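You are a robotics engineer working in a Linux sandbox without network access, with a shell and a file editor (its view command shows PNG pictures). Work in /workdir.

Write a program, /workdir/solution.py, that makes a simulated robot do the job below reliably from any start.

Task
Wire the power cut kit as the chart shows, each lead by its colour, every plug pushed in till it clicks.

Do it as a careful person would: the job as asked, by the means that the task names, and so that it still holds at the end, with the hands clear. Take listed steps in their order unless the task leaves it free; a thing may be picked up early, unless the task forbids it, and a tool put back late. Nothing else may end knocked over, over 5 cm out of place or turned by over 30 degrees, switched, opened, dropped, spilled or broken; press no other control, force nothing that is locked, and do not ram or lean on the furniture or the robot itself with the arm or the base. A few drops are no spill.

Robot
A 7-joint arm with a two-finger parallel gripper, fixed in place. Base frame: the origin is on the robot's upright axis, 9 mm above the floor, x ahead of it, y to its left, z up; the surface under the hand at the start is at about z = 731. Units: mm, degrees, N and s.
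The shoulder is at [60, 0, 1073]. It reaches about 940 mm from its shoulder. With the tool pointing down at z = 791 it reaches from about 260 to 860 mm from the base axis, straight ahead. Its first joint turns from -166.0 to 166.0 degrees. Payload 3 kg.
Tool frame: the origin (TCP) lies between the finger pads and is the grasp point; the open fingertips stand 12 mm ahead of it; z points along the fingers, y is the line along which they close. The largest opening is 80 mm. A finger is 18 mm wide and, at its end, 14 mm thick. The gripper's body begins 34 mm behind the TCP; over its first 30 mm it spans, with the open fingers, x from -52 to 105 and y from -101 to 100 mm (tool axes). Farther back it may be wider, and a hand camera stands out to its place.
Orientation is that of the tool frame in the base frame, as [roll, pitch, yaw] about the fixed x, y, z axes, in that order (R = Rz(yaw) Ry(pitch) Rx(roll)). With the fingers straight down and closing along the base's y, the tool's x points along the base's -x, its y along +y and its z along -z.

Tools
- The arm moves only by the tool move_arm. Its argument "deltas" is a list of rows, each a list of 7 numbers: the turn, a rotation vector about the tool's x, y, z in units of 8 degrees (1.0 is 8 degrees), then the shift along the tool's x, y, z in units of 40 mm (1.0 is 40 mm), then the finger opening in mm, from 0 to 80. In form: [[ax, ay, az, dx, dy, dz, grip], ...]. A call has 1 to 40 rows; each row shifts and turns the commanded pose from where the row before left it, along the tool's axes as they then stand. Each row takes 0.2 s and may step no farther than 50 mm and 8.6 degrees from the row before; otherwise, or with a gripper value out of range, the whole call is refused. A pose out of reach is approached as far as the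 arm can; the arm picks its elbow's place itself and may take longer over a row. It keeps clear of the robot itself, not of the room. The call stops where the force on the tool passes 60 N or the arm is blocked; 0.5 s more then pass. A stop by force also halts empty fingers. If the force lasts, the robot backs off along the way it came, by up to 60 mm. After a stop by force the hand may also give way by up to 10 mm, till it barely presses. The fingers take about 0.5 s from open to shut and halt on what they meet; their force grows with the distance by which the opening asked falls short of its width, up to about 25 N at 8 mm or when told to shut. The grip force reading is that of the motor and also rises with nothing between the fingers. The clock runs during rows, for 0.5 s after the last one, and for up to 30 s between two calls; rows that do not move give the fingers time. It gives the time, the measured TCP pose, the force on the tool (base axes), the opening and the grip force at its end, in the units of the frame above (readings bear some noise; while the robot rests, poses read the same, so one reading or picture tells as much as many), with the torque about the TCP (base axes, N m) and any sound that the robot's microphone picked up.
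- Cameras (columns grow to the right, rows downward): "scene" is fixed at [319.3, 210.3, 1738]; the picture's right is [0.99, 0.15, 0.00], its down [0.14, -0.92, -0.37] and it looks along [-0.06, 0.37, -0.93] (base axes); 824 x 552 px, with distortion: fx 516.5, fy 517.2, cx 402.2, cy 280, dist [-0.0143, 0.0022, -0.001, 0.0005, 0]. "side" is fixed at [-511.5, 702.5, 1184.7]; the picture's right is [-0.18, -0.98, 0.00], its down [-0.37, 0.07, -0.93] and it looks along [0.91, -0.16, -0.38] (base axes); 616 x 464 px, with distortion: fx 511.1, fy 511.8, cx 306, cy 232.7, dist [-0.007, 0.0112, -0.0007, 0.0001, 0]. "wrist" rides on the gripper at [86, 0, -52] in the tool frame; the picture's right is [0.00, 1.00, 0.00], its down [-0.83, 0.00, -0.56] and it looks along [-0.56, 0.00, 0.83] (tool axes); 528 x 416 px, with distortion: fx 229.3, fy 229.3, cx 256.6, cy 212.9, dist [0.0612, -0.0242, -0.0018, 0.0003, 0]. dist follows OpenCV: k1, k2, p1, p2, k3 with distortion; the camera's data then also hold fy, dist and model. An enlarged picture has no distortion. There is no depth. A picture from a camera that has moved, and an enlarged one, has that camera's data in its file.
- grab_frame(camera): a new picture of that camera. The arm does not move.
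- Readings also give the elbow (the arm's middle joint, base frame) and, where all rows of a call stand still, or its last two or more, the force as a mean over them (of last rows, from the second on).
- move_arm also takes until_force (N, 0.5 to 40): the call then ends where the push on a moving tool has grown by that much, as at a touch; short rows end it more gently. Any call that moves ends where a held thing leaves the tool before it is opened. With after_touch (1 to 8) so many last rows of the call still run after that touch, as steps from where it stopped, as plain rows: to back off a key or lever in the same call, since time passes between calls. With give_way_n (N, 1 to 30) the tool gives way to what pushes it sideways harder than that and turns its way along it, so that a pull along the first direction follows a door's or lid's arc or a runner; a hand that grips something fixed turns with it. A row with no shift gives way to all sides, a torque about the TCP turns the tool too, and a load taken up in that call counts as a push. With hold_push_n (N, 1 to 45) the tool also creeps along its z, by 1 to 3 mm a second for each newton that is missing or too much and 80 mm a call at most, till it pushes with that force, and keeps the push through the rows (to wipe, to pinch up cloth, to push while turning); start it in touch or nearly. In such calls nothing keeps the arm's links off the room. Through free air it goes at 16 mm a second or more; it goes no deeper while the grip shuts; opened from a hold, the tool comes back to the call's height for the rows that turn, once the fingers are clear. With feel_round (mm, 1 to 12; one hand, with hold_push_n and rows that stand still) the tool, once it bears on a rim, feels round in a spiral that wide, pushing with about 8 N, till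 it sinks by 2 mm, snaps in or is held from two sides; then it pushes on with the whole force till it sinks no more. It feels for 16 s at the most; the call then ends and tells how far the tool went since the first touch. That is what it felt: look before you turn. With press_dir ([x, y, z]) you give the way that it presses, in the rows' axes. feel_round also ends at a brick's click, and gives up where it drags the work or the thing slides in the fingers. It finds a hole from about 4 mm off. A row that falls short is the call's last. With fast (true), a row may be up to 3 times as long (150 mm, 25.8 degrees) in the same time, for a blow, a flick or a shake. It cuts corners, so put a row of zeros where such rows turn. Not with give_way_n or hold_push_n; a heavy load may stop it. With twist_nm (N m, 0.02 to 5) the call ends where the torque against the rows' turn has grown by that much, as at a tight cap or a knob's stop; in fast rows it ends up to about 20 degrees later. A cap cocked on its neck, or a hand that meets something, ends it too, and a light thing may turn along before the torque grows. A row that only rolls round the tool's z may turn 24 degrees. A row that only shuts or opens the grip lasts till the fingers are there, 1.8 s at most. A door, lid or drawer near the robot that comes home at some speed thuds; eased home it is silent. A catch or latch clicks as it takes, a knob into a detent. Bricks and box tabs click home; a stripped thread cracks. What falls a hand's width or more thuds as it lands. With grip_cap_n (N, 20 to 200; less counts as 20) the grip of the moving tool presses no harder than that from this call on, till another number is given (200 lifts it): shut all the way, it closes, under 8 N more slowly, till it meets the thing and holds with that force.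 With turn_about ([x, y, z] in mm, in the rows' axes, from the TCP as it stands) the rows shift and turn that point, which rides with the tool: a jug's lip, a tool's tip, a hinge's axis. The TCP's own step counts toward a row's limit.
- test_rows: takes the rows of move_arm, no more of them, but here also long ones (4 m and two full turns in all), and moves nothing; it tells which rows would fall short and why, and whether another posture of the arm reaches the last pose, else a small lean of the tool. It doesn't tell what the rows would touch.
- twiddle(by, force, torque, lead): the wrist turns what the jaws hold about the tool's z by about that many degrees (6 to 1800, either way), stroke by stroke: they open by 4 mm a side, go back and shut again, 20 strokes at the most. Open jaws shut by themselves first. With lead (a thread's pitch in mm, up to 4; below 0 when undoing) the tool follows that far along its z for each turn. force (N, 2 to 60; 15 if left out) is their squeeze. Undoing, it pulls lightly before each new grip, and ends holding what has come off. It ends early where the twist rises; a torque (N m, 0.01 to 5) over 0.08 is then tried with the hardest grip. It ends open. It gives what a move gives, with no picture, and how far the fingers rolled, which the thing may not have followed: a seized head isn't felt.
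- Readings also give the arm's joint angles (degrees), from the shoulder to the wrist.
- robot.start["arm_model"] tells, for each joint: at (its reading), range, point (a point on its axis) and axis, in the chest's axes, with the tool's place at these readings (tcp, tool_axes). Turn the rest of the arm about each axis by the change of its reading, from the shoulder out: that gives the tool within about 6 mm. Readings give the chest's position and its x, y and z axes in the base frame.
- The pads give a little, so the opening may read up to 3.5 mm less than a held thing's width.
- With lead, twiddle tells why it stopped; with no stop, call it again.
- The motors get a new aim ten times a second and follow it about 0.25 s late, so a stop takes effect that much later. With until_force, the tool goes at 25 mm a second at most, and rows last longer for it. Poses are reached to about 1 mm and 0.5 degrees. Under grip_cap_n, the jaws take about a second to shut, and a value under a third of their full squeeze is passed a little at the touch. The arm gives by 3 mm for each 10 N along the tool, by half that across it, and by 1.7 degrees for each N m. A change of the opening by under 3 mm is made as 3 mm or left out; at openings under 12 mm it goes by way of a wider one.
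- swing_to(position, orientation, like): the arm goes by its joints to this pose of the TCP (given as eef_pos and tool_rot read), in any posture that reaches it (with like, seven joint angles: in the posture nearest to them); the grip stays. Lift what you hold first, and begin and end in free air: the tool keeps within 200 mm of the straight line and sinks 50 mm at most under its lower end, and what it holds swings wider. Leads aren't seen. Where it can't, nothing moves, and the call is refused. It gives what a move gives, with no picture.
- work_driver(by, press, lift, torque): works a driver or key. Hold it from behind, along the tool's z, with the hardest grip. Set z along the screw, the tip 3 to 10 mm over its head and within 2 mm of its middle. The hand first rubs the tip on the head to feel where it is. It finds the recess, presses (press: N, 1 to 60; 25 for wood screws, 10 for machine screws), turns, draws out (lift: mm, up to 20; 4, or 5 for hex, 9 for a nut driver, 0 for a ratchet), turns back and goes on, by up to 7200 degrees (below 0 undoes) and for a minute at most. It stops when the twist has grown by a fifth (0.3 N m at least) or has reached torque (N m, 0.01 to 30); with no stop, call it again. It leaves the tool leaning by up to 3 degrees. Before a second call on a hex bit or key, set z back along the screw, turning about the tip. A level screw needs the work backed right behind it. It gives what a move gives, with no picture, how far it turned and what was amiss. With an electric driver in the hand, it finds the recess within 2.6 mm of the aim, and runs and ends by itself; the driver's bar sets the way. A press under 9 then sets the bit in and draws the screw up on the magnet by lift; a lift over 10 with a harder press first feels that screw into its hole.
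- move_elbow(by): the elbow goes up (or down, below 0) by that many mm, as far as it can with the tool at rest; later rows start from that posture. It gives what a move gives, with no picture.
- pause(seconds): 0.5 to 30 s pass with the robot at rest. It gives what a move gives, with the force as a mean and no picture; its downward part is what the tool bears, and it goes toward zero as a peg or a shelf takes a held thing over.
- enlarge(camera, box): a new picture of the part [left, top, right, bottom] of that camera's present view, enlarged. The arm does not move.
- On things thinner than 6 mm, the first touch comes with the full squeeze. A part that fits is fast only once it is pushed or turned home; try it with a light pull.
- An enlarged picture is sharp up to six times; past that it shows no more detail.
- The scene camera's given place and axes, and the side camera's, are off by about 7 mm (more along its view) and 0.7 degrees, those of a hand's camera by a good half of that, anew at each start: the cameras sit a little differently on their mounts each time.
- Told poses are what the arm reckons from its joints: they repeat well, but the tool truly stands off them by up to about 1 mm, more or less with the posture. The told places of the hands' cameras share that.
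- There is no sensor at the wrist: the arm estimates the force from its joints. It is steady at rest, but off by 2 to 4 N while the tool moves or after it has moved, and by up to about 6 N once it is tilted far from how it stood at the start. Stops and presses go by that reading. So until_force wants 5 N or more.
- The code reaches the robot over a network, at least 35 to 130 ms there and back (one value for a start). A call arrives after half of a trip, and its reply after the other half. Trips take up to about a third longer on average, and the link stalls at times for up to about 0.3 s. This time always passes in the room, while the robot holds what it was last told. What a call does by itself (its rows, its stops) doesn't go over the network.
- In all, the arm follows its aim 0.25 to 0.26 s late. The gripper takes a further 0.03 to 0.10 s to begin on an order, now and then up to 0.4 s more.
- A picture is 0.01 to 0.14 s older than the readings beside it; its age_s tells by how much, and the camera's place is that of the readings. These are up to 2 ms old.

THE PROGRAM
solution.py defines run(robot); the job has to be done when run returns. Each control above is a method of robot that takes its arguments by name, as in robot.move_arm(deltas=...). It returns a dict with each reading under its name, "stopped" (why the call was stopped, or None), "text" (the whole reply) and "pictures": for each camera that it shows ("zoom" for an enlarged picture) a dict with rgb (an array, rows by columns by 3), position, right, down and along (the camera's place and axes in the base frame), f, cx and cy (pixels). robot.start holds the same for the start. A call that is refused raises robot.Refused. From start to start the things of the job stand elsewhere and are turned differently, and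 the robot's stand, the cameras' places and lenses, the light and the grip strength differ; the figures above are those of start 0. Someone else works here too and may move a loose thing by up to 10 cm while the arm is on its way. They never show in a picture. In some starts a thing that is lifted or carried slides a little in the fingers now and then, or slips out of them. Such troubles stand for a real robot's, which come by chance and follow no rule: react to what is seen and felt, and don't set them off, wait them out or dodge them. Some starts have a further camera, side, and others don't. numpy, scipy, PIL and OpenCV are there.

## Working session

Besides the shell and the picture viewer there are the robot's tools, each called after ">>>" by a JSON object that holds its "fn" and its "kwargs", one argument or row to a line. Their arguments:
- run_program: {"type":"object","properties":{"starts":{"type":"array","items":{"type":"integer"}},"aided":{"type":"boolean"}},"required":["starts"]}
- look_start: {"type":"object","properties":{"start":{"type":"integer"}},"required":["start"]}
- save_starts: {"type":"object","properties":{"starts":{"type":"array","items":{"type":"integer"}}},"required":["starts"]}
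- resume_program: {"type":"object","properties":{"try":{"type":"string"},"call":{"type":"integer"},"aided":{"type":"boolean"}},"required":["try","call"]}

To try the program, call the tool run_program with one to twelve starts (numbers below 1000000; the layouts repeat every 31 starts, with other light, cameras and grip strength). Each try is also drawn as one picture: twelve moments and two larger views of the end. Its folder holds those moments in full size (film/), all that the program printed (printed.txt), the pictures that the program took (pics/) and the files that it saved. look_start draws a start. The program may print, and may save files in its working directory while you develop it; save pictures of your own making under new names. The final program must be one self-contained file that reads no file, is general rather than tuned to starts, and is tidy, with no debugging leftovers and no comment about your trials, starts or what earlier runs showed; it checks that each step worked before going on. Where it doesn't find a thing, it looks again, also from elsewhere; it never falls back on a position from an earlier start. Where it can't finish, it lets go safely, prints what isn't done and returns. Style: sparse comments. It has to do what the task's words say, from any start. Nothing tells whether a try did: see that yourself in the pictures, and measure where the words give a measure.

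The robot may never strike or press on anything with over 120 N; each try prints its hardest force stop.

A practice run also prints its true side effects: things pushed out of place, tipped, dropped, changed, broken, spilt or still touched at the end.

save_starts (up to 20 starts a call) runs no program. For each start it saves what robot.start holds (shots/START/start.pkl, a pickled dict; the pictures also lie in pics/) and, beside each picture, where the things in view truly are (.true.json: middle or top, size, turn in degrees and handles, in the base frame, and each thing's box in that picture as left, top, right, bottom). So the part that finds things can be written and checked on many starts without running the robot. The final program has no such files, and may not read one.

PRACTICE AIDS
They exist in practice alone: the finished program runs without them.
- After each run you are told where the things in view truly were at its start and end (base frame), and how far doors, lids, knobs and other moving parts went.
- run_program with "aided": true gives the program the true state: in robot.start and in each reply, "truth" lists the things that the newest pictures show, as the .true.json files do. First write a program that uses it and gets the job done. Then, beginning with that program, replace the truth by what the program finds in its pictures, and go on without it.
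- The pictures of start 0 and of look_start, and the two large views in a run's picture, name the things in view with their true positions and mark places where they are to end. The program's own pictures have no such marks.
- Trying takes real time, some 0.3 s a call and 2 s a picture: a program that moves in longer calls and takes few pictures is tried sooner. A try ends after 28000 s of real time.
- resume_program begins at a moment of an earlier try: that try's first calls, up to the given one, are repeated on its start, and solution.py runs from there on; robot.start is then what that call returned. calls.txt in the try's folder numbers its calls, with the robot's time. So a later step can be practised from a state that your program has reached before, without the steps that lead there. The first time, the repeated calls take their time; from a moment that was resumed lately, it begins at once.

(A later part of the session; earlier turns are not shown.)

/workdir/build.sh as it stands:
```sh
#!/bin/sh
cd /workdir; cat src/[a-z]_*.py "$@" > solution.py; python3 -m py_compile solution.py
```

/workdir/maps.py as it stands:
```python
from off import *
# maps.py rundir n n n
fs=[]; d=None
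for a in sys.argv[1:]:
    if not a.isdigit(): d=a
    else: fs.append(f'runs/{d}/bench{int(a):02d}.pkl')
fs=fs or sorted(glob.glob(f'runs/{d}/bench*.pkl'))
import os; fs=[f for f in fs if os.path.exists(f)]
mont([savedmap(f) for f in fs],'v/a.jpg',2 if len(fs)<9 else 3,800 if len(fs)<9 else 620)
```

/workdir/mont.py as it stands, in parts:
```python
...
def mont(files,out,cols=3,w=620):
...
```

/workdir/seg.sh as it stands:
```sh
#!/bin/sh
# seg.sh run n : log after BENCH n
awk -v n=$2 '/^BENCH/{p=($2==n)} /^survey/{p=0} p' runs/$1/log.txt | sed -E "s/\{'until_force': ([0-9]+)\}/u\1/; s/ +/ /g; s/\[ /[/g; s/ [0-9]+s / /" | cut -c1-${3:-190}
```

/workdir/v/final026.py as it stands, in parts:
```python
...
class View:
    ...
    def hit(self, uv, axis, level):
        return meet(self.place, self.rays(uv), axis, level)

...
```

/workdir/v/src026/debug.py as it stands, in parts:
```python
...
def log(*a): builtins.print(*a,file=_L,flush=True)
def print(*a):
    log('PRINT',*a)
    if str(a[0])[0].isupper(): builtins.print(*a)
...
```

```bash
cd /workdir && python3 summ.py 027; ls runs/026_start321/pics | head -8; cat runs/026_start321/pics/964_zoom.json; python3 - <<'EOF'
L=[l.split() for l in open('/workdir/runs/026_start321/calls.txt')]
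s='';last=0
for n,t,_,k,*r in L:
    t=float(t); c={'move_arm':'%.1f '%(t-last),'grab_frame':'G ','test_rows':'t ','enlarge':'\n[%s @%d]E '%(n,t),'swing_to':'SWING '}[k]; last=t; s+=c
    if r: s+=' '.join(r)
import re
s=re.sub(r'((t )*[\d.]+ G ){5,}',lambda m:'<SW%d> '%m.group(0).count('G'),s)
print(s)
EOF
```

```text
321>  1:wR+ 2:gL+ 3:gR+ 4:wLC57 5:wL+ 6:rR+ 7:rL+ 8:yL+ 9:yR+ 10:bR+ 11:bL+ chk10 OK 637s
329>  1:gL+ 2:gR---+ 3:rR+ 4:rL+ 5:wLD34 6:wL+~ 7:wR+ 8:yLC181~ 9:bR+ 10:yL+(v19,10) 11:bLC83~ 12:bLD44 13:bL+(v19,10) 15:yRT!moved 16:yRD149 17:yR+ chk10 OK 992s
336>  1:yL+ 2:wL+ 3:wR+ 4:gR+ 5:gLC16~ 6:gL+ 7:bR+ 8:yR+ 9:bL+ 10:rR+ 11:rLC16 12:rLC24 13:rL+ chk10 OK 756s
352>  1:wR+ 2:gL+ 3:gR+ 4:wLC59 5:wL+ 6:rR+ 7:rL+ 8:yL+ 9:yR+ 10:bR+ 11:bL+ chk10 OK 621s
000_scene.json
000_scene.png
000_side.json
000_side.png
000_wrist.json
000_wrist.png
002_wrist.json
002_wrist.png
{"position": [661.7, 12.1, 867.1], "right": [-0.5569, 0.8306, 0.0025], "down": [0.482, 0.3208, 0.8153], "along": [0.6764, 0.4553, -0.579], "f": 466.9, "cx": 276.9, "cy": 113.7, "age_s": 0.118}<SW19> 4.5 2.5 3.6 0.9 t 2.7 
[47 @50]E 4.1 1.5 1.4 2.6 1.7 0.9 3.1 1.4 0.7 0.8 0.8 2.5 4.1 1.4 1.4 0.9 1.9 <SW9> t 4.7 
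[87 @104]E 4.1 1.5 1.0 2.7 6.2 6.1 6.1 1.3 0.8 0.7 0.8 2.7 4.2 1.0 1.4 1.0 1.8 <SW9> t 3.7 
[127 @169]E 3.3 1.3 1.0 2.7 5.9 1.2 0.8 0.7 0.8 2.2 3.9 1.0 1.4 0.9 1.8 <SW9> t 3.5 
[165 @221]E 4.0 1.4 1.0 2.8 4.0 2.7 0.8 1.4 1.0 3.1 <SW9> t 2.6 
[198 @265]E 3.3 1.6 0.9 2.7 0.8 1.0 0.7 3.0 1.4 0.8 0.7 0.8 2.7 3.9 1.4 1.4 1.0 1.8 <SW9> t 2.8 
[239 @316]E 3.3 1.3 1.0 2.7 2.9 1.1 2.8 5.8 4.3 1.3 0.8 0.7 0.8 2.0 4.3 1.3 1.4 1.0 1.8 <SW9> t 4.5 
[281 @379]E 4.1 1.3 1.0 2.6 6.0 1.4 0.7 0.8 0.7 2.4 4.4 1.8 1.4 0.9 1.9 <SW9> t 3.5 
[319 @434]E 3.4 1.6 0.9 2.7 0.7 1.0 7.2 1.3 0.8 0.8 0.7 2.3 4.4 0.9 1.5 0.9 1.9 <SW9> t 3.0 
[359 @488]E 3.3 1.5 1.0 2.7 2.1 1.5 0.7 1.0 0.8 1.9 4.4 1.3 1.4 1.0 1.9 <SW9> t 3.3 
[397 @537]E 4.0 1.6 0.9 2.7 2.3 0.9 8.4 1.3 0.8 0.7 0.8 1.9 4.2 1.7 1.4 1.0 1.8 <SW9> t 3.8 
[437 @596]E 3.3 1.5 1.4 1.0 2.8 <SW9> t 3.7 
[465 @628]E 3.2 1.4 1.0 2.5 4.3 2.4 1.3 1.4 0.8 3.1 <SW9> t 3.6 
[498 @669]E 3.2 1.7 1.0 1.9 2.2 1.0 3.0 <SW9> t 2.8 
[528 @703]E 3.3 1.3 1.0 2.8 1.8 0.8 1.1 2.8 0.9 1.5 0.9 3.2 <SW9> t 3.9 
[563 @747]E 3.2 1.4 0.9 0.8 2.6 0.7 1.9 0.8 1.0 1.4 0.9 3.2 <SW9> t 3.2 
[598 @790]E 3.2 1.2 1.0 0.7 1.9 0.7 1.1 0.8 0.9 1.5 1.0 3.0 <SW9> t 4.1 
[633 @830]E 4.0 1.4 1.0 0.7 1.9 0.8 1.3 0.8 0.9 1.5 0.9 3.2 <SW9> t 4.4 
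[668 @873]E 3.9 1.4 0.9 0.8 4.5 0.8 0.9 1.5 0.9 3.1 <SW9> t 4.2 
[701 @915]E 4.0 1.6 1.0 0.7 4.5 0.7 0.8 1.4 1.0 3.1 t 1.3 <SW9> t 4.1 
[735 @956]E 4.1 1.5 1.0 0.7 4.0 0.8 0.9 1.5 0.9 3.1 <SW9> t 4.5 
[768 @997]E 3.8 1.6 1.0 2.2 7.9 2.2 0.9 1.5 0.9 3.0 <SW9> t 4.5 
[801 @1044]E 3.3 2.3 0.9 2.3 3.8 2.2 1.0 1.4 1.0 2.9 <SW9> t 3.0 
[834 @1085]E 2.9 1.4 0.9 2.3 2.2 2.5 1.3 1.5 0.9 3.1 <SW9> t 2.8 
[867 @1122]E 3.2 1.5 1.0 2.5 4.5 1.4 0.7 0.8 0.7 2.5 4.4 1.0 1.4 0.9 2.0 3.0 0.9 0.9 0.7 2.2 
[888 @1159]E 2.0 
[890 @1161]E 2.0 
[892 @1163]E 0.8 
[894 @1163]E 0.8 
[896 @1164]E 1.5 
[898 @1166]E 0.9 
[900 @1167]E 1.8 
[902 @1169]E 1.2 
[904 @1170]E 1.7 
[906 @1172]E 2.4 
```

```bash
cd /workdir && sed -n 699,720p runs/026_start321/calls.txt | tr '\n' ';'; echo; ls runs/026_start321/pics | grep zoom.png | tr '\n' ' '; cat mont.py; cat mkexp.py; cat exp_head.py | head -30
```

```text
699 911.0 s test_rows;700 915.2 s move_arm;701 915.2 s enlarge;702 919.2 s move_arm;703 920.8 s move_arm;704 921.8 s move_arm;705 922.5 s move_arm;706 927.0 s move_arm;707 927.7 s move_arm;708 928.5 s move_arm;709 929.9 s move_arm;710 930.9 s move_arm;711 934.0 s move_arm;712 934.0 s test_rows;713 935.3 s move_arm;714 936.6 s move_arm;715 936.7 s grab_frame;716 938.2 s move_arm;717 938.2 s grab_frame;718 939.9 s move_arm;719 939.9 s grab_frame;720 942.1 s move_arm;
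055_zoom.png 103_zoom.png 150_zoom.png 192_zoom.png 228_zoom.png 273_zoom.png 318_zoom.png 358_zoom.png 400_zoom.png 440_zoom.png 482_zoom.png 511_zoom.png 545_zoom.png 576_zoom.png 612_zoom.png 649_zoom.png 684_zoom.png 720_zoom.png 754_zoom.png 789_zoom.png 823_zoom.png 857_zoom.png 891_zoom.png 924_zoom.png 946_zoom.png 948_zoom.png 950_zoom.png 952_zoom.png 954_zoom.png 956_zoom.png 958_zoom.png 960_zoom.png 962_zoom.png 964_zoom.png import sys,cv2,numpy as np
def mont(files,out,cols=3,w=620):
    ims=[]
    for f in files:
        im=cv2.imread(f) if isinstance(f,str) else f
        h=int(im.shape[0]*w/im.shape[1]); im=cv2.resize(im,(w,h),interpolation=cv2.INTER_AREA)
        if isinstance(f,str): cv2.putText(im,'/'.join(f.split('/')[-3:]),(3,14),0,0.45,(0,255,255),1)
        ims.append(im)
    H=max(i.shape[0] for i in ims)
    ims=[np.pad(i,((0,H-i.shape[0]),(0,0),(0,0))) for i in ims]
    while len(ims)%cols: ims.append(ims[0]*0)
    cv2.imwrite(out,np.vstack([np.hstack(ims[i:i+cols]) for i in range(0,len(ims),cols)]))
if __name__=='__main__':
    mont(sys.argv[4:],sys.argv[1],int(sys.argv[2]),int(sys.argv[3]))
# mkexp.py runs/X/benchNN.pkl body.py -> solution.py with restore(robot)
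from off import *
import os
D=pickle.load(open(sys.argv[1],'rb')); a=D['arm']; w={k:(np.zeros(0) if k=='rgb' else v) for k,v in D['wide'].items() if k!='layers'}
np.set_printoptions(precision=8)
S=dict(origin=a['origin'],axes=a['axes'],mount=a['mount'],mountings=[np.mean(a['mountings'],0)])
open('v/exp.py','w').write(f'''
from numpy import array,float32
def restore(robot):
    if 'wrist' not in robot.start.get('pictures',{{}}): robot.start['pictures']=robot.grab_frame(camera='wrist')['pictures']
    if 'eef_pos' not in robot.start: robot.start.update({{k:v for k,v in robot.pause(seconds=0.5).items() if k!='pictures'}})
    job=Job(robot); job.arm.__dict__.update({S!r}); job.arm.aim=job.arm.pose
    job.kit=Kit(**{D['kit']!r}); job.seated={D['seated']!r}
    return job
'''+open(sys.argv[2]).read())
os.system('./build.sh src/debug.py v/exp.py')
import numpy as np, cv2, pickle, time
from scipy.spatial.transform import Rotation as Rot
np.set_printoptions(precision=2,suppress=True,linewidth=200)
UP=np.array([0,0,1.])
def unit(v): v=np.asarray(v,float); return v/np.linalg.norm(v)
def hand(fwd,tilt):
    f=unit([fwd[0],fwd[1],0]); t=np.radians(tilt)
    z=-UP*np.cos(t)+f*np.sin(t); x=-f*np.cos(t)-UP*np.sin(t)
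    return np.c_[x,np.cross(z,x),z]
class Arm:
    def __init__(s,robot):
        s.r=robot; s.take(robot.start); s.grip=80; s.n=0
    def take(s,o):
        s.o=o; s.p=np.array(o['eef_pos'],float); s.R=Rot.from_euler('xyz',o['tool_rot'],degrees=True).as_matrix(); return o
    def rows(s,p,R,step=40,turn=7.5):
        rv=Rot.from_matrix(s.R.T@R).as_rotvec(); d=np.asarray(p)-s.p
        n=max(1,int(np.ceil(max(np.linalg.norm(d)/step,np.degrees(np.linalg.norm(rv))/turn))))
        return [[*(np.degrees(rv)/n/8),*((s.R@Rot.from_rotvec(rv*i/n).as_matrix()).T@d/n/40),s.grip] for i in range(n)]
    def go(s,p,R=None,step=40,**k):
        R=s.R if R is None else R
        rows=[[float(x) for x in r] for r in s.rows(p,R,step)]
        for i in range(0,len(rows),40): s.take(s.r.move_arm(deltas=rows[i:i+40],**k))
        if s.o['stopped']: print('   stop',s.o['stopped'][:70])
        s.snd()
        return s.o
    def snd(s):
        for k in s.o['text'].split('\n'):
            if k.split(':')[0] not in ('clock','eef_pos','tool_rot','force','mean force','moment','opening','grip_force','joint angles','elbow','chest position','chest axes') and 'joints allow' not in k and 'stopped' not in k: print('   >>',k)
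    def save(s,name,o):
        for c,p in o['pictures'].items():
```

```bash
cd /workdir && P=runs/026_start321/pics; ls $P | grep png | awk -F_ '$1>=720 && $1<=790' | tr '\n' ' '; python3 mont.py v/a.jpg 4 470 $P/576_zoom.png $P/612_zoom.png $P/649_zoom.png $P/684_zoom.png $P/720_zoom.png $P/754_zoom.png $(ls $P/*wrist.png | awk -F'[/_]' '$5>754 && $5<780' | head -5) $P/789_zoom.png
```

```text
720_zoom.png 734_wrist.png 736_wrist.png 738_wrist.png 740_wrist.png 742_wrist.png 744_wrist.png 746_wrist.png 748_wrist.png 751_wrist.png 754_zoom.png 769_wrist.png 771_wrist.png 773_wrist.png 775_wrist.png 777_wrist.png 779_wrist.png 781_wrist.png 783_wrist.png 786_wrist.png 789_zoom.png 
```

View /workdir/v/a.jpg

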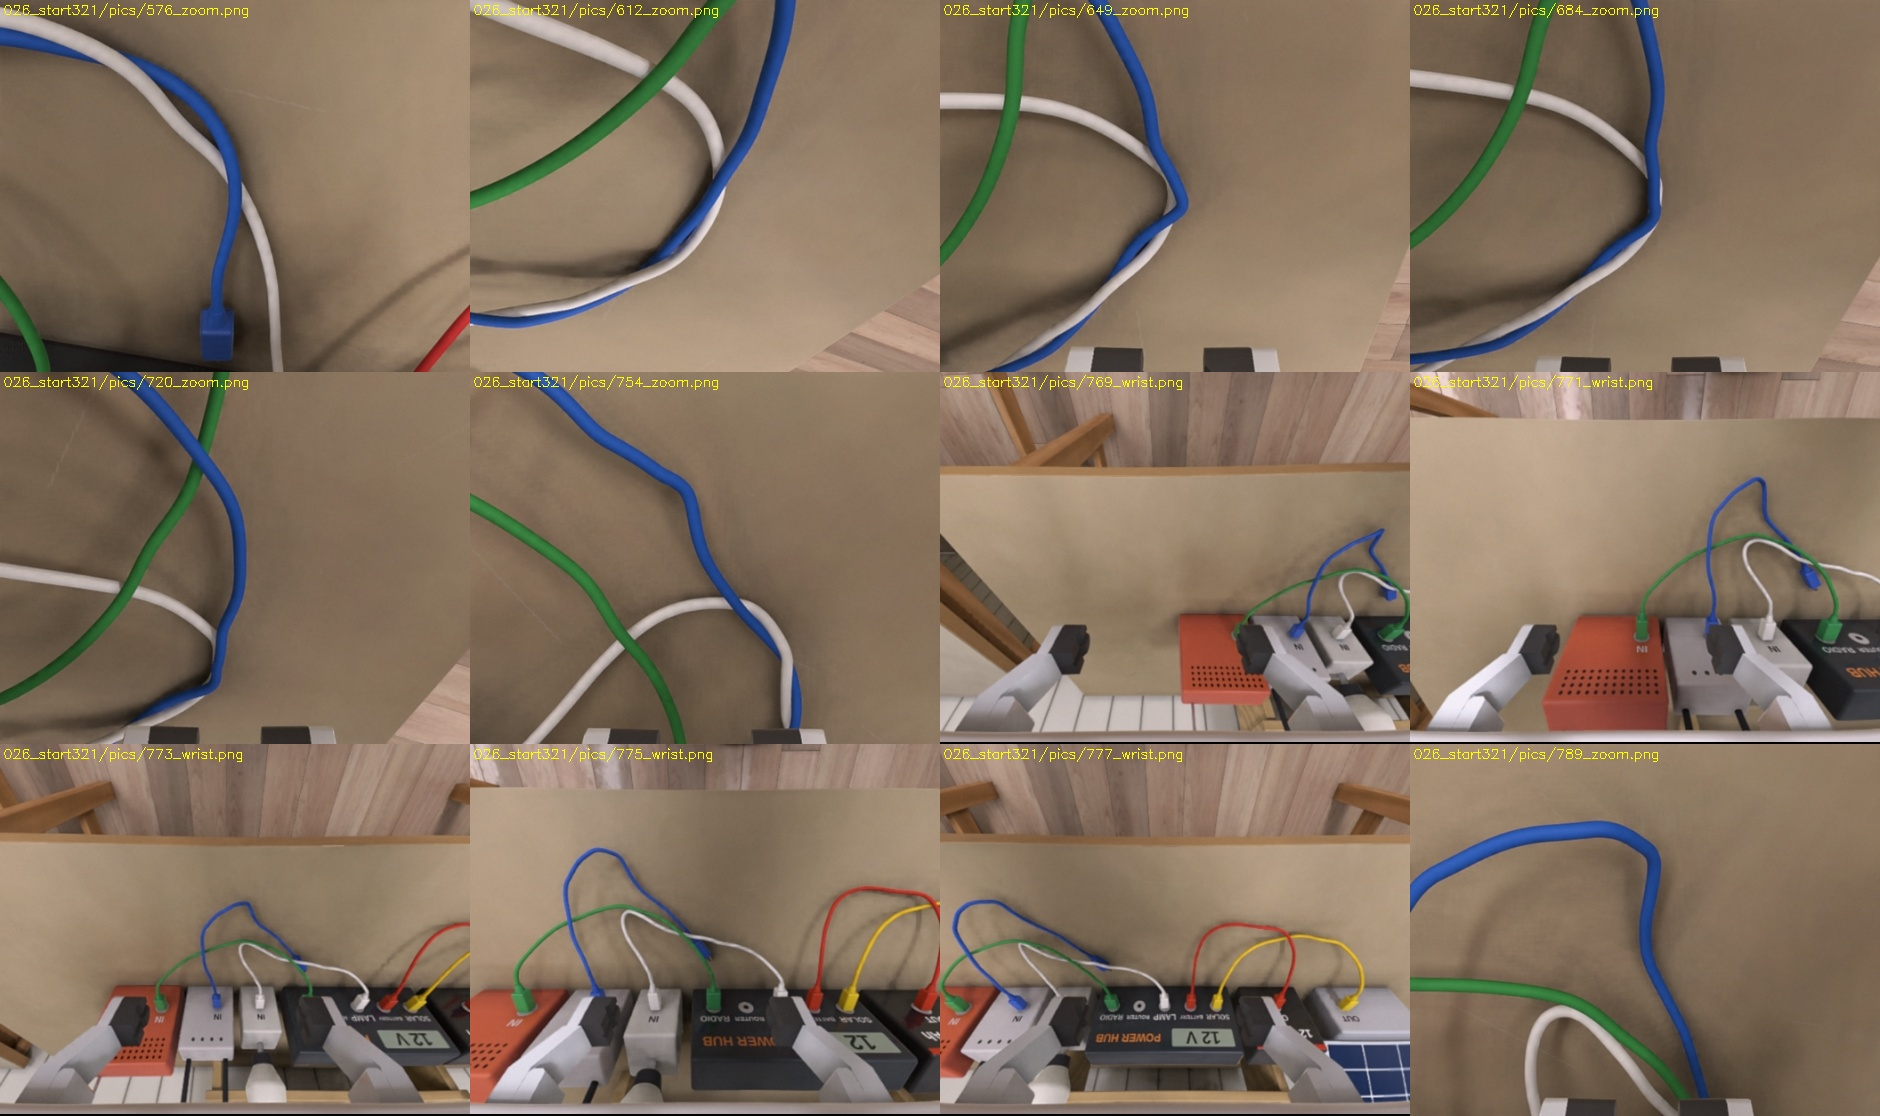

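```bash
cd /workdir && cat > solution.py <<'EOF'
def run(robot):
    print(robot.start.get('text'))
    print(robot.start.get('stopped'))
    for c in ('scene','side','wrist'):
        robot.grab_frame(camera=c)
    raise SystemError('diagnostic only')
EOF
```

```text
(no output)
```

>>> {"fn": "resume_program", "kwargs": {
  "try": "026_start321",
  "call": 713
}}

```text
start 321: the program crashed; ended at 936 s after 3 calls; force stops 1, the hardest at 82 N; side effects: none; picture: runs/028_start321/film.png
truly, at the start (base frame, mm): yellow lead middle [430.0, 371.0, 747.0]; yellow plug middle [400.0, 463.0, 750.0], turned -33.0 degrees; yellow plug middle [545.0, 440.0, 750.0], turned -37.0 degrees; red lead middle [360.0, 530.0, 747.0]; red plug middle [344.0, 647.0, 750.0], turned -40.0 degrees; red plug middle [495.0, 540.0, 750.0], turned -54.0 degrees; white lead middle [574.0, 268.0, 748.0]; white plug middle [658.0, 334.0, 750.0], turned -105.0 degrees; white plug middle [666.0, 223.0, 750.0], turned -58.0 degrees; blue lead middle [534.0, 234.0, 747.0]; blue plug middle [482.0, 329.0, 750.0], turned 3.0 degrees; blue plug middle [618.0, 320.0, 750.0], turned -6.0 degrees; green lead middle [746.0, 21.0, 747.0]; green plug middle [762.0, 137.0, 750.0], turned -47.0 degrees; green plug middle [876.0, 14.0, 751.0], turned -61.0 degrees
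truly, at the end (base frame, mm): yellow lead middle [466.0, 478.0, 767.0]; yellow plug middle [476.0, 610.0, 784.0], turned -56.0 degrees; yellow plug middle [589.0, 441.0, 784.0], turned -56.0 degrees; red lead middle [500.0, 413.0, 765.0]; red plug middle [536.0, 520.0, 783.0], turned -56.0 degrees; red plug middle [612.0, 407.0, 783.0], turned -57.0 degrees; white lead middle [641.0, 237.0, 772.0]; white plug middle [634.0, 371.0, 784.0], turned -54.0 degrees; white plug middle [723.0, 241.0, 784.0], turned -53.0 degrees; blue lead middle [651.0, 145.0, 766.0]; blue plug middle [644.0, 260.0, 751.0], turned 152.0 degrees; blue plug middle [759.0, 183.0, 784.0], turned -53.0 degrees; green lead middle [678.0, 164.0, 775.0]; green plug middle [681.0, 303.0, 784.0], turned -54.0 degrees; green plug middle [805.0, 109.0, 787.0], turned -58.0 degrees
clock: 935.3
eef_pos: [671.0, 33.2, 864.0]
tool_rot: [177.0, 4.5, -121.7]
force: [1.3, 2.1, 1.0]
moment: [-0.11, 0.02, -0.06]
opening: 68.0
grip_force: 0.1
joint angles: [42.9, 36.6, -43.7, 111.3, 41.6, 48.4, -83.4]
elbow: [272.0, 119.0, 1291.0]
joints allow a turn about the tool's z of: [210.0, -190.0]
chest position: [-0.1, 0.4, 1073.1]
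chest axes: [[1.0, -0.0003, 0.0001], [0.0003, 1.0, -0.0003], [-0.0001, 0.0003, 1.0]]
heard: thud
stops so far: 1, the hardest at 82 N
stopped in row 4: the force on the tool passed its limit at 82 N (the readings are from after the stop); the commanded pose is now the measured one
stopped in row 4: the force on the tool passed its limit at 82 N (the readings are from after the stop); the commanded pose is now the measured one
Traceback (most recent call last):
  File "solution.py", line 6, in run
    raise SystemError('diagnostic only')
SystemError: diagnostic only
```

```bash
cd /workdir && cat solution.py | head -10; ls runs | tail -3; ls runs/028_start321/pics | tail
```

```text
def run(robot):
    print(robot.start.get('text'))
    print(robot.start.get('stopped'))
    for c in ('scene','side','wrist'):
        robot.grab_frame(camera=c)
    raise SystemError('diagnostic only')
027_start336
027_start352
028_start321
769_scene.json
769_scene.png
770_side.json
770_side.png
771_wrist.json
771_wrist.png
```

>>> {"fn": "resume_program", "kwargs": {
  "try": "026_start321",
  "call": 711
}}

```text
start 321: the program crashed; ended at 934 s after 3 calls; force stops 0; side effects: pk blue lead is still touched; picture: runs/029_start321/film.png
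truly, at the start (base frame, mm): yellow lead middle [430.0, 371.0, 747.0]; yellow plug middle [400.0, 463.0, 750.0], turned -33.0 degrees; yellow plug middle [545.0, 440.0, 750.0], turned -37.0 degrees; red lead middle [360.0, 530.0, 747.0]; red plug middle [344.0, 647.0, 750.0], turned -40.0 degrees; red plug middle [495.0, 540.0, 750.0], turned -54.0 degrees; white lead middle [574.0, 268.0, 748.0]; white plug middle [658.0, 334.0, 750.0], turned -105.0 degrees; white plug middle [666.0, 223.0, 750.0], turned -58.0 degrees; blue lead middle [534.0, 234.0, 747.0]; blue plug middle [482.0, 329.0, 750.0], turned 3.0 degrees; blue plug middle [618.0, 320.0, 750.0], turned -6.0 degrees; green lead middle [746.0, 21.0, 747.0]; green plug middle [762.0, 137.0, 750.0], turned -47.0 degrees; green plug middle [876.0, 14.0, 751.0], turned -61.0 degrees
truly, at the end (base frame, mm): yellow lead middle [466.0, 478.0, 767.0]; yellow plug middle [476.0, 610.0, 784.0], turned -56.0 degrees; yellow plug middle [589.0, 441.0, 784.0], turned -56.0 degrees; red lead middle [500.0, 413.0, 765.0]; red plug middle [536.0, 520.0, 783.0], turned -56.0 degrees; red plug middle [612.0, 407.0, 783.0], turned -57.0 degrees; white lead middle [645.0, 237.0, 779.0]; white plug middle [634.0, 370.0, 783.0], turned -53.0 degrees; white plug middle [723.0, 242.0, 784.0], turned -56.0 degrees; blue lead middle [687.0, 106.0, 811.0]; blue plug middle [634.0, 187.0, 788.0], turned -149.0 degrees; blue plug middle [760.0, 185.0, 784.0], turned -55.0 degrees; green lead middle [677.0, 166.0, 786.0]; green plug middle [681.0, 303.0, 784.0], turned -55.0 degrees; green plug middle [805.0, 109.0, 787.0], turned -58.0 degrees
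clock: 934.0
eef_pos: [647.4, 69.5, 845.3]
tool_rot: [-179.8, 0.1, -112.1]
force: [1.0, 1.2, -0.9]
moment: [0.21, 0.11, -0.05]
opening: 27.7
grip_force: 0.1
joint angles: [50.1, 36.6, -44.4, 116.3, 38.3, 42.2, -86.2]
elbow: [255.0, 144.0, 1292.0]
joints allow a turn about the tool's z of: [220.0, -180.0]
chest position: [0.0, 0.2, 1073.1]
chest axes: [[1.0, 0.0, 0.0], [0.0, 1.0, 0.0], [0.0, 0.0, 1.0]]
None
Traceback (most recent call last):
  File "solution.py", line 6, in run
    raise SystemError('diagnostic only')
SystemError: diagnostic only
```

```bash
cd /workdir && ./build.sh && cmp solution.py v/final026.py && echo restored; P=runs/029_start321/pics; ls $P | tail -6; python3 mont.py v/a.jpg 3 660 $(ls $P/*.png | tail -3)
```

```text
restored
767_scene.json
767_scene.png
768_side.json
768_side.png
769_wrist.json
769_wrist.png
```

View /workdir/v/a.jpg

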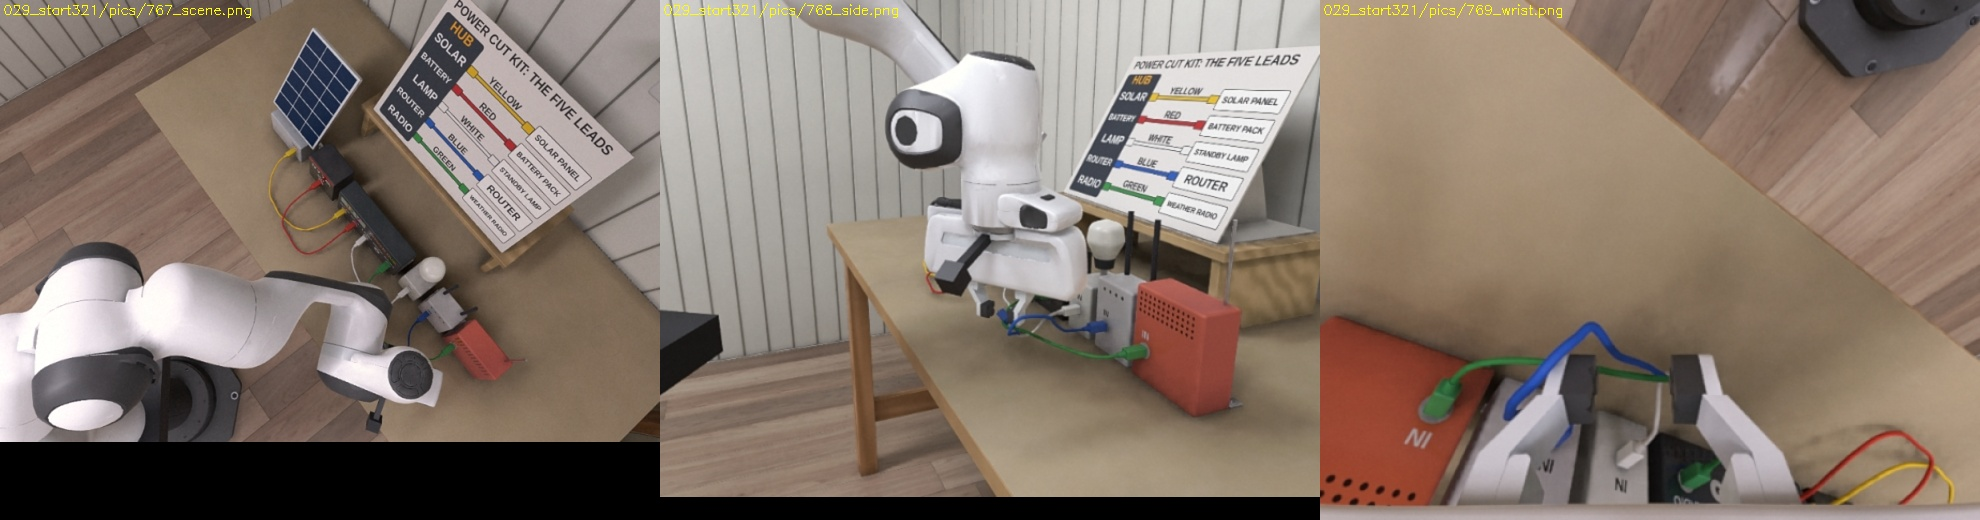

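```bash
cd /workdir && python3 - <<'EOF'
import cv2,numpy as np
P='runs/029_start321/pics/'
a=cv2.imread(P+'768_side.png')[250:350,270:440]; b=cv2.imread(P+'769_wrist.png')[240:390,120:375]
cv2.imwrite('v/a.jpg',np.hstack([cv2.resize(x,(935,550),interpolation=cv2.INTER_CUBIC) for x in (a,b)]))
EOF
python3 - <<'EOF'
import glob,re
# how often was let_go stopped in earlier logs
n=0;hit=[]
for f in sorted(glob.glob('/workdir/runs/0[12]*/log.txt')):
    L=open(f).read().splitlines()
    for i,l in enumerate(L):
        if l.startswith('let_go'):
            n+=1; j=i+1; seg=[]
            while j<len(L) and L[j].startswith('   #'): seg.append(L[j]); j+=1
            if any('STOP' in s for s in seg):
                ch=[x for x in L[:i] if x.startswith('CHOSE')][-1]
                hit.append((f,ch,seg))
print(n,len(hit))
for f,ch,seg in hit:
    print(f.split('/')[-2],re.findall(r'CORD\d+|REST|H\d+',ch))
    for s in seg[:8]: print('    ',re.sub(r' +',' ',s)[:135])
EOF
grep -l "passed its limit" runs/*/log.txt
```

```text
906 0
runs/013_start19/log.txt
runs/013_start3/log.txt
runs/016_start1/log.txt
runs/020_start150/log.txt
```

View /workdir/v/a.jpg

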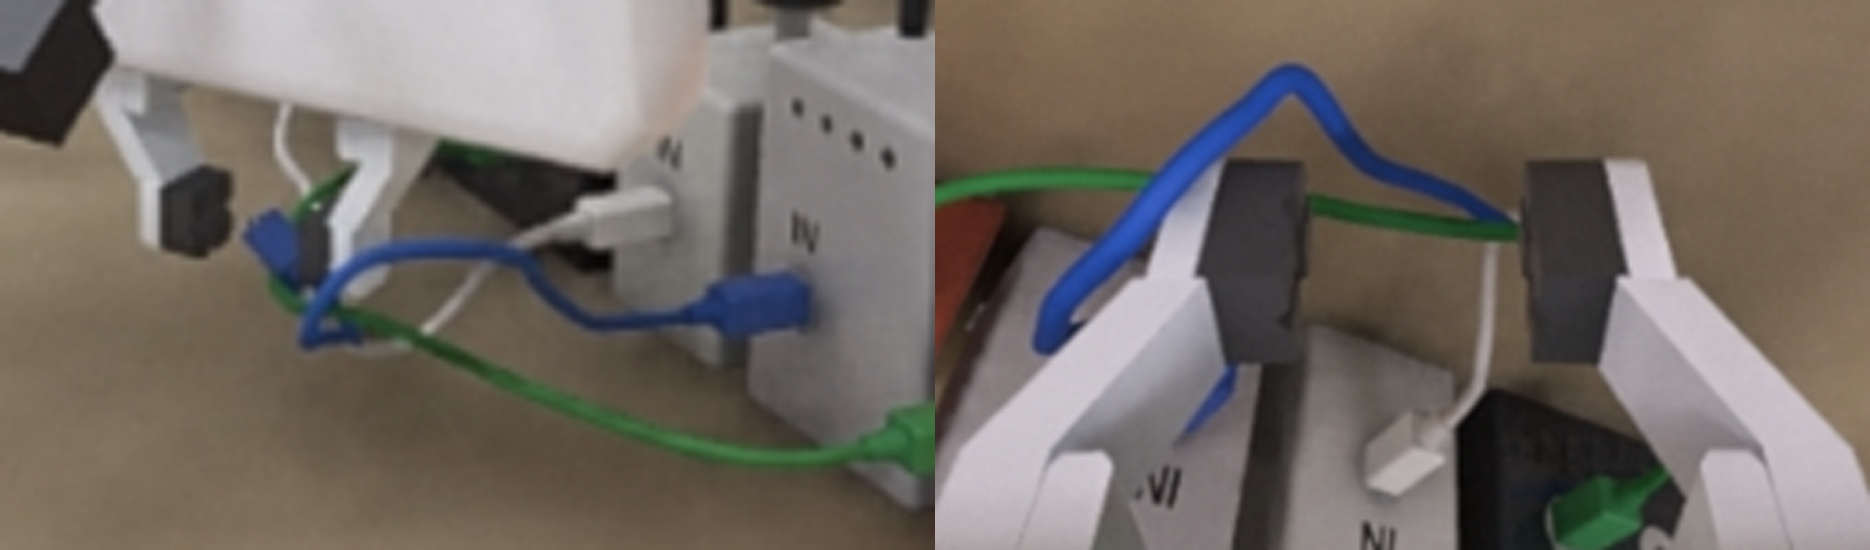

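```bash
cd /workdir && cat > solution.py <<'EOF'
def run(robot):
    for i in range(6):
        r=robot.move_arm(deltas=[[0,0,0,0,0,-0.5,27.7]],until_force=9)
        print(r['eef_pos'],r['force'],r['stopped'],[l for l in r['text'].splitlines() if 'heard' in l])
        robot.grab_frame(camera='side')
    raise SystemError('diagnostic only')
EOF
```

```text
(no output)
```

>>> {"fn": "resume_program", "kwargs": {
  "try": "026_start321",
  "call": 711
}}

```text
start 321: the program crashed; ended at 943 s after 12 calls; force stops 0; side effects: pk blue lead is still touched; picture: runs/030_start321/film.png
truly, at the start (base frame, mm): yellow lead middle [430.0, 371.0, 747.0]; yellow plug middle [400.0, 463.0, 750.0], turned -33.0 degrees; yellow plug middle [545.0, 440.0, 750.0], turned -37.0 degrees; red lead middle [360.0, 530.0, 747.0]; red plug middle [344.0, 647.0, 750.0], turned -40.0 degrees; red plug middle [495.0, 540.0, 750.0], turned -54.0 degrees; white lead middle [574.0, 268.0, 748.0]; white plug middle [658.0, 334.0, 750.0], turned -105.0 degrees; white plug middle [666.0, 223.0, 750.0], turned -58.0 degrees; blue lead middle [534.0, 234.0, 747.0]; blue plug middle [482.0, 329.0, 750.0], turned 3.0 degrees; blue plug middle [618.0, 320.0, 750.0], turned -6.0 degrees; green lead middle [746.0, 21.0, 747.0]; green plug middle [762.0, 137.0, 750.0], turned -47.0 degrees; green plug middle [876.0, 14.0, 751.0], turned -61.0 degrees
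truly, at the end (base frame, mm): yellow lead middle [466.0, 478.0, 767.0]; yellow plug middle [476.0, 610.0, 784.0], turned -56.0 degrees; yellow plug middle [589.0, 441.0, 784.0], turned -56.0 degrees; red lead middle [500.0, 413.0, 765.0]; red plug middle [536.0, 520.0, 783.0], turned -56.0 degrees; red plug middle [612.0, 407.0, 783.0], turned -57.0 degrees; white lead middle [647.0, 239.0, 796.0]; white plug middle [634.0, 370.0, 783.0], turned -52.0 degrees; white plug middle [723.0, 242.0, 784.0], turned -55.0 degrees; blue lead middle [687.0, 119.0, 854.0]; blue plug middle [645.0, 192.0, 820.0], turned -147.0 degrees; blue plug middle [760.0, 184.0, 785.0], turned -54.0 degrees; green lead middle [683.0, 171.0, 807.0]; green plug middle [681.0, 303.0, 784.0], turned -55.0 degrees; green plug middle [805.0, 109.0, 787.0], turned -58.0 degrees
[647.5, 69.6, 865.2] [1.0, 2.2, -0.8] None []
[647.4, 72.1, 884.7] [2.5, 4.8, -2.7] None []
[647.7, 76.2, 901.1] [1.7, 3.4, -3.4] stopped in row 1: the force on the tool changed by as much as was asked; the commanded pose now lies on the row's line, as far along as the tool got []
[647.8, 80.5, 909.5] [2.3, 4.3, -3.4] stopped in row 1: the force on the tool changed by as much as was asked; the commanded pose now lies on the row's line, as far along as the tool got []
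[647.6, 83.7, 917.2] [4.1, 5.1, -5.6] stopped in row 1: the force on the tool changed by as much as was asked; the commanded pose now lies on the row's line, as far along as the tool got []
[646.9, 87.8, 921.9] [2.5, 4.8, -5.7] stopped in row 1: the force on the tool changed by as much as was asked; the commanded pose now lies on the row's line, as far along as the tool got []
Traceback (most recent call last):
  File "solution.py", line 6, in run
    raise SystemError('diagnostic only')
SystemError: diagnostic only
```

```bash
cd /workdir && ./build.sh && python3 - <<'EOF'
import cv2,glob
from mont import mont
d=sorted(glob.glob('runs/*'))[-1]; print(d)
mont([cv2.imread(f)[190:360,240:480] for f in sorted(glob.glob(d+'/pics/*side.png'))[-6:]],'v/a.jpg',3,560)
EOF
```

```text
runs/030_start321
```

View /workdir/v/a.jpg

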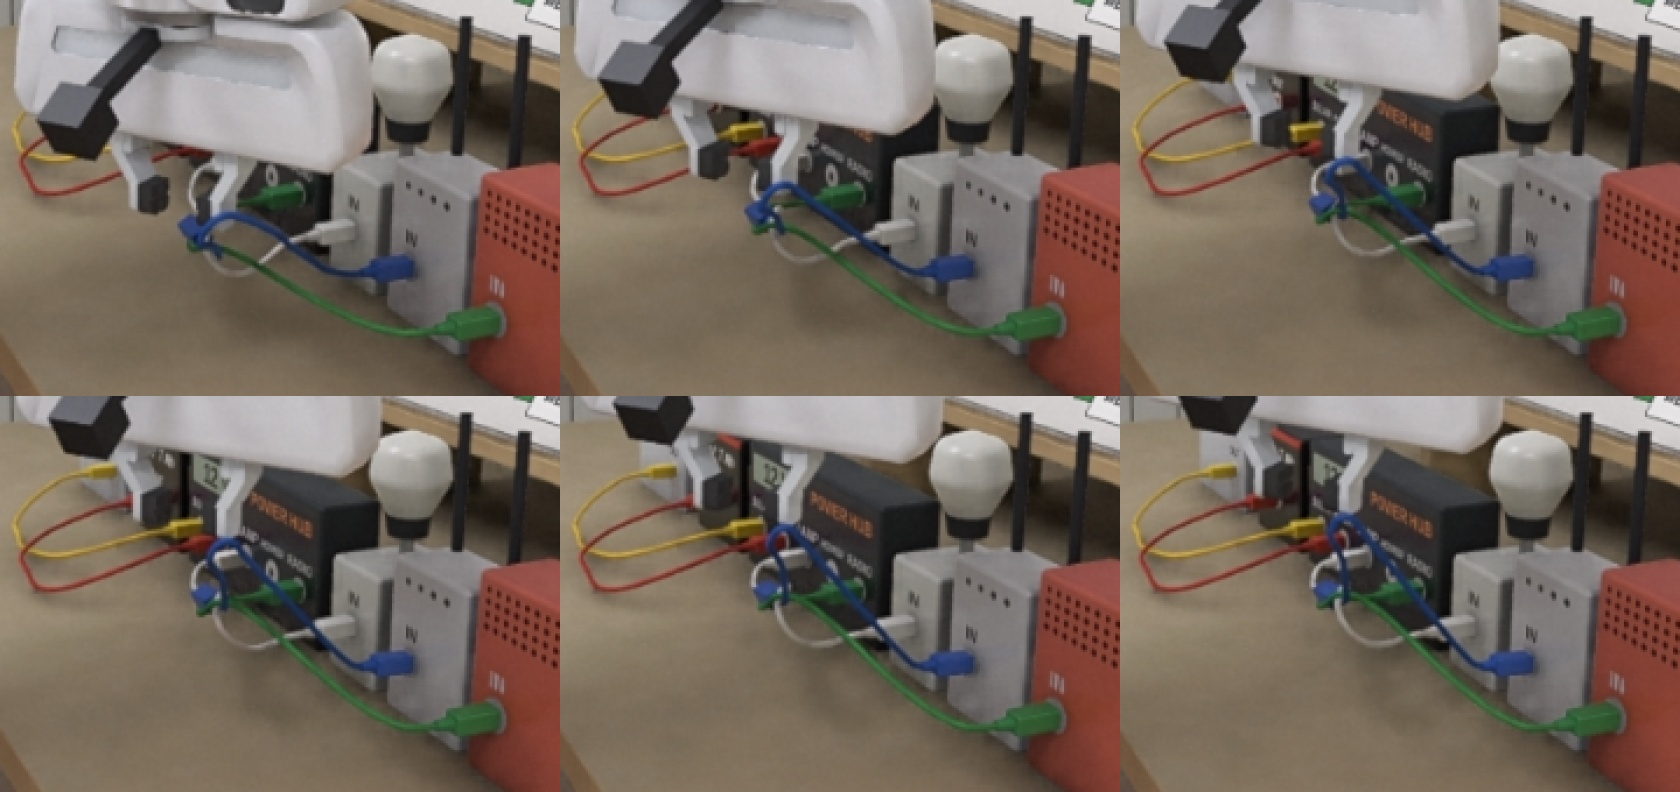

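```bash
cd /workdir && cat > solution.py <<'EOF'
def run(robot):
    z=robot.start['eef_pos'][2]
    for i in range(9):
        left=1010-z
        if left<3: break
        n=int(left/40)+1
        r=robot.move_arm(deltas=[[0,0,0,0,0,-left/n/40,27.7]]*n,until_force=9+2*i)
        z=r['eef_pos'][2]
        print(r['eef_pos'],r['force'],bool(r['stopped']),[l for l in r['text'].splitlines() if 'heard' in l])
        robot.grab_frame(camera='side')
    raise SystemError('diagnostic only')
EOF
```

```text
(no output)
```

>>> {"fn": "resume_program", "kwargs": {
  "try": "026_start321",
  "call": 711
}}

```text
start 321: the program crashed; ended at 946 s after 10 calls; force stops 0; side effects: none; picture: runs/031_start321/film.png
truly, at the start (base frame, mm): yellow lead middle [430.0, 371.0, 747.0]; yellow plug middle [400.0, 463.0, 750.0], turned -33.0 degrees; yellow plug middle [545.0, 440.0, 750.0], turned -37.0 degrees; red lead middle [360.0, 530.0, 747.0]; red plug middle [344.0, 647.0, 750.0], turned -40.0 degrees; red plug middle [495.0, 540.0, 750.0], turned -54.0 degrees; white lead middle [574.0, 268.0, 748.0]; white plug middle [658.0, 334.0, 750.0], turned -105.0 degrees; white plug middle [666.0, 223.0, 750.0], turned -58.0 degrees; blue lead middle [534.0, 234.0, 747.0]; blue plug middle [482.0, 329.0, 750.0], turned 3.0 degrees; blue plug middle [618.0, 320.0, 750.0], turned -6.0 degrees; green lead middle [746.0, 21.0, 747.0]; green plug middle [762.0, 137.0, 750.0], turned -47.0 degrees; green plug middle [876.0, 14.0, 751.0], turned -61.0 degrees
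truly, at the end (base frame, mm): yellow lead middle [466.0, 478.0, 767.0]; yellow plug middle [476.0, 610.0, 784.0], turned -56.0 degrees; yellow plug middle [589.0, 441.0, 784.0], turned -56.0 degrees; red lead middle [500.0, 413.0, 765.0]; red plug middle [536.0, 520.0, 783.0], turned -56.0 degrees; red plug middle [612.0, 407.0, 783.0], turned -57.0 degrees; white lead middle [644.0, 238.0, 768.0]; white plug middle [634.0, 370.0, 783.0], turned -53.0 degrees; white plug middle [723.0, 242.0, 784.0], turned -55.0 degrees; blue lead middle [675.0, 108.0, 767.0]; blue plug middle [637.0, 191.0, 760.0], turned -175.0 degrees; blue plug middle [760.0, 185.0, 783.0], turned -55.0 degrees; green lead middle [679.0, 169.0, 768.0]; green plug middle [681.0, 303.0, 784.0], turned -55.0 degrees; green plug middle [805.0, 109.0, 787.0], turned -58.0 degrees
[648.0, 74.8, 893.7] [1.6, 3.1, -1.8] True []
[648.1, 79.1, 908.3] [1.4, 4.0, -3.2] True []
[647.4, 85.3, 919.5] [3.8, 6.7, -6.5] True []
[647.3, 92.0, 928.5] [5.4, 6.6, -9.4] True []
[649.6, 86.6, 1013.6] [1.6, 1.0, -2.1] False []
Traceback (most recent call last):
  File "solution.py", line 11, in run
    raise SystemError('diagnostic only')
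SystemError: diagnostic only
```

```bash
cd /workdir && ./build.sh && python3 - <<'EOF'
import cv2,glob
from mont import mont
d=sorted(glob.glob('runs/*'))[-1]; print(d)
mont([cv2.imread(f)[150:360,240:480] for f in sorted(glob.glob(d+'/pics/7*side.png'))[-6:]],'v/a.jpg',3,480)
EOF
```

```text
runs/031_start321
```

View /workdir/v/a.jpg

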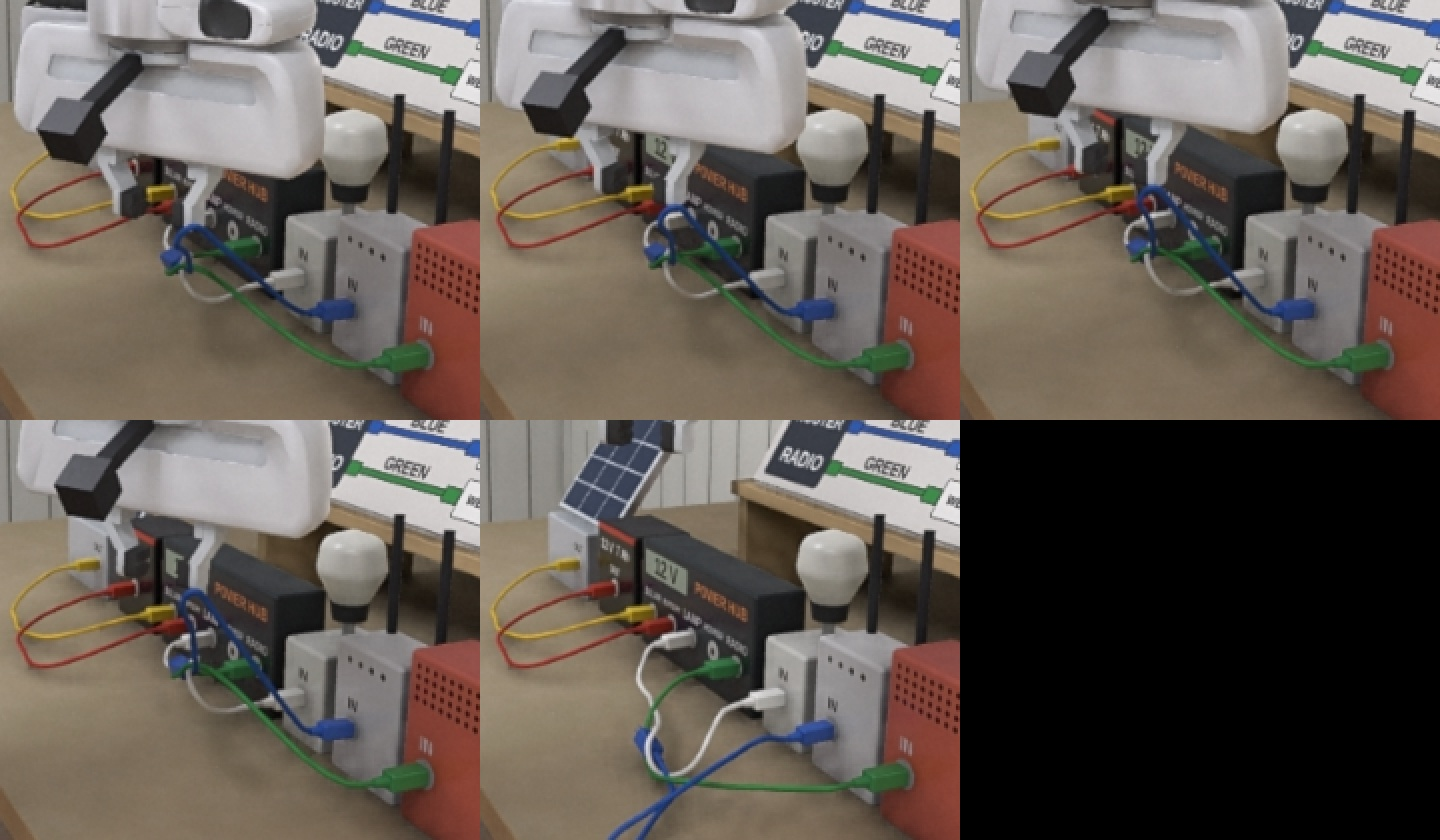

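```bash
cd /workdir && grep -B14 -A3 "passed its limit" runs/020_start150/log.txt | sed -E "s/\{'until_force': ([0-9]+)\}/u\1/; s/ +/ /g; s/\[ /[/g" | cut -c1-200 | head -40; echo; ./seg.sh 027_start329 14; ./seg.sh 027_start329 15; python3 maps.py 027_start329 8 9 10 11 12 13 14 15 16 17
```

```text
 #123 137s 1 u14 [316. -43.2 51.4] y0.1 t29.0 F [-1.1 0.6 3.4] o 12.2 J-3,66,44,137 
 #124 138s 1 [316. -39.6 51.3] y0.1 t29.1 F [-0.6 -0.2 2.9] o 12.2 J-3,67,44,137 
 #125 139s 1 [316.2 -39.9 51.3] y0.1 t29.0 F [-0.6 -0. 2.7] o 12.2 J-3,67,44,137 
 #126 140s 1 [314.7 -39.3 52. ] y0.1 t29.0 F [-1.1 -0.2 1.1] o 12.2 J-3,66,44,137 
 #127 142s 14 u6 [314.7 -36.4 50.7] y0.1 t28.9 F [-1. 1.4 -0.1] o 12.2 J0,66,38,146 STOP 
 #128 148s 28 u34 [315.1 -31.2 52.6] y-0.4 t27.8 F [-1.1 -0.7 1.4] o 12.2 J6,65,28,160 STOP 
 #129 150s 6 [315.1 -31.2 52.6] y-0.4 t27.8 F [-1.5 0.2 2.4] o 12.2 J6,65,28,160 
 #130 152s 10 [315.1 -31.2 52.5] y-0.4 t27.9 F [-1.6 0.4 2.6] o 12.2 J6,65,28,160 
 #131 155s 12 [315.1 -31.3 52.6] y-0.4 t27.8 F [-1.5 0.2 2.4] o 12.2 J6,65,28,160 
 #132 158s 13 [315.1 -31.3 52.6] y-0.4 t27.8 F [-1.6 -0.2 2.5] o 12.2 J6,65,28,160 
 #133 162s 13 [315.1 -31.3 52.6] y-0.4 t27.8 F [-1.7 -0. 2.2] o 12.2 J6,65,28,160 
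 #134 165s 14 [315.1 -31.4 52.5] y-0.4 t27.8 F [-1.5 -0.5 2.7] o 12.2 J6,65,28,160 
 #135 168s 13 [315.1 -31.4 52.6] y-0.4 t27.8 F [-1.6 -0.8 2.4] o 12.2 J6,65,28,160 
 #136 172s 13 [315.1 -31.4 52.6] y-0.4 t27.8 F [-1.5 -1. 2.5] o 12.2 J6,65,28,160 
 #137 175s 13 [315.4 -29.8 47.8] y0.2 t36.8 F [-3.8 -3.7 6.3] o 12.2 J-6,64,43,139 STOP heard: snap | stops so far: 1, the hardest at 61 N | stopped in row 13: the force on the tool passed its limit a
PUSH [315.4 -25.4 51.8] True
let_go
 #138 177s 1 [315.3 -29.9 47.7] y0.0 t36.9 F [-1.7 0.9 3.3] o 20.4 J-5,64,43,139 stops so far: 1, the hardest at 61 N

BENCH 14 9 views 1 loose 9 seated
choose
BENCH 15 19 views 1 loose 9 seated
choose
CHOSE hub solar yellow [12.2 -70.2 16.5] yaw -115 pitch 9 roll -7 w 12.6 mis 1.07 | grip [13.5 -72.2 28.7] yaw 35 tilt 12 o 36 cost 614 REST [-203.8 -135.6 18.2] 180 H60
take
 #653 12 [14.6 -72.5 85.4] y34.7 t12.1 F [-1.4 2.3 -0.5] o 35.7 J32,25,14,-1,15,-26 
PRINT the yellow plug has moved
let_go
 #655 1 u9 [18. -76.1 108. ] y34.5 t12.1 F [-1. 1.2 -0.3] o 35.7 J31,21,15,0,17,-27 
 #656 1 [17.4 -75.4 107.7] y34.5 t12.1 F [-1.5 0.4 -0.8] o 49.6 J31,21,15,0,17,-27 
 #657 1 u9 [17.2 -83.8 101.7] y34.5 t12.1 F [-1.3 1. 0.7] o 49.6 J31,21,15,0,15,-27 
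```

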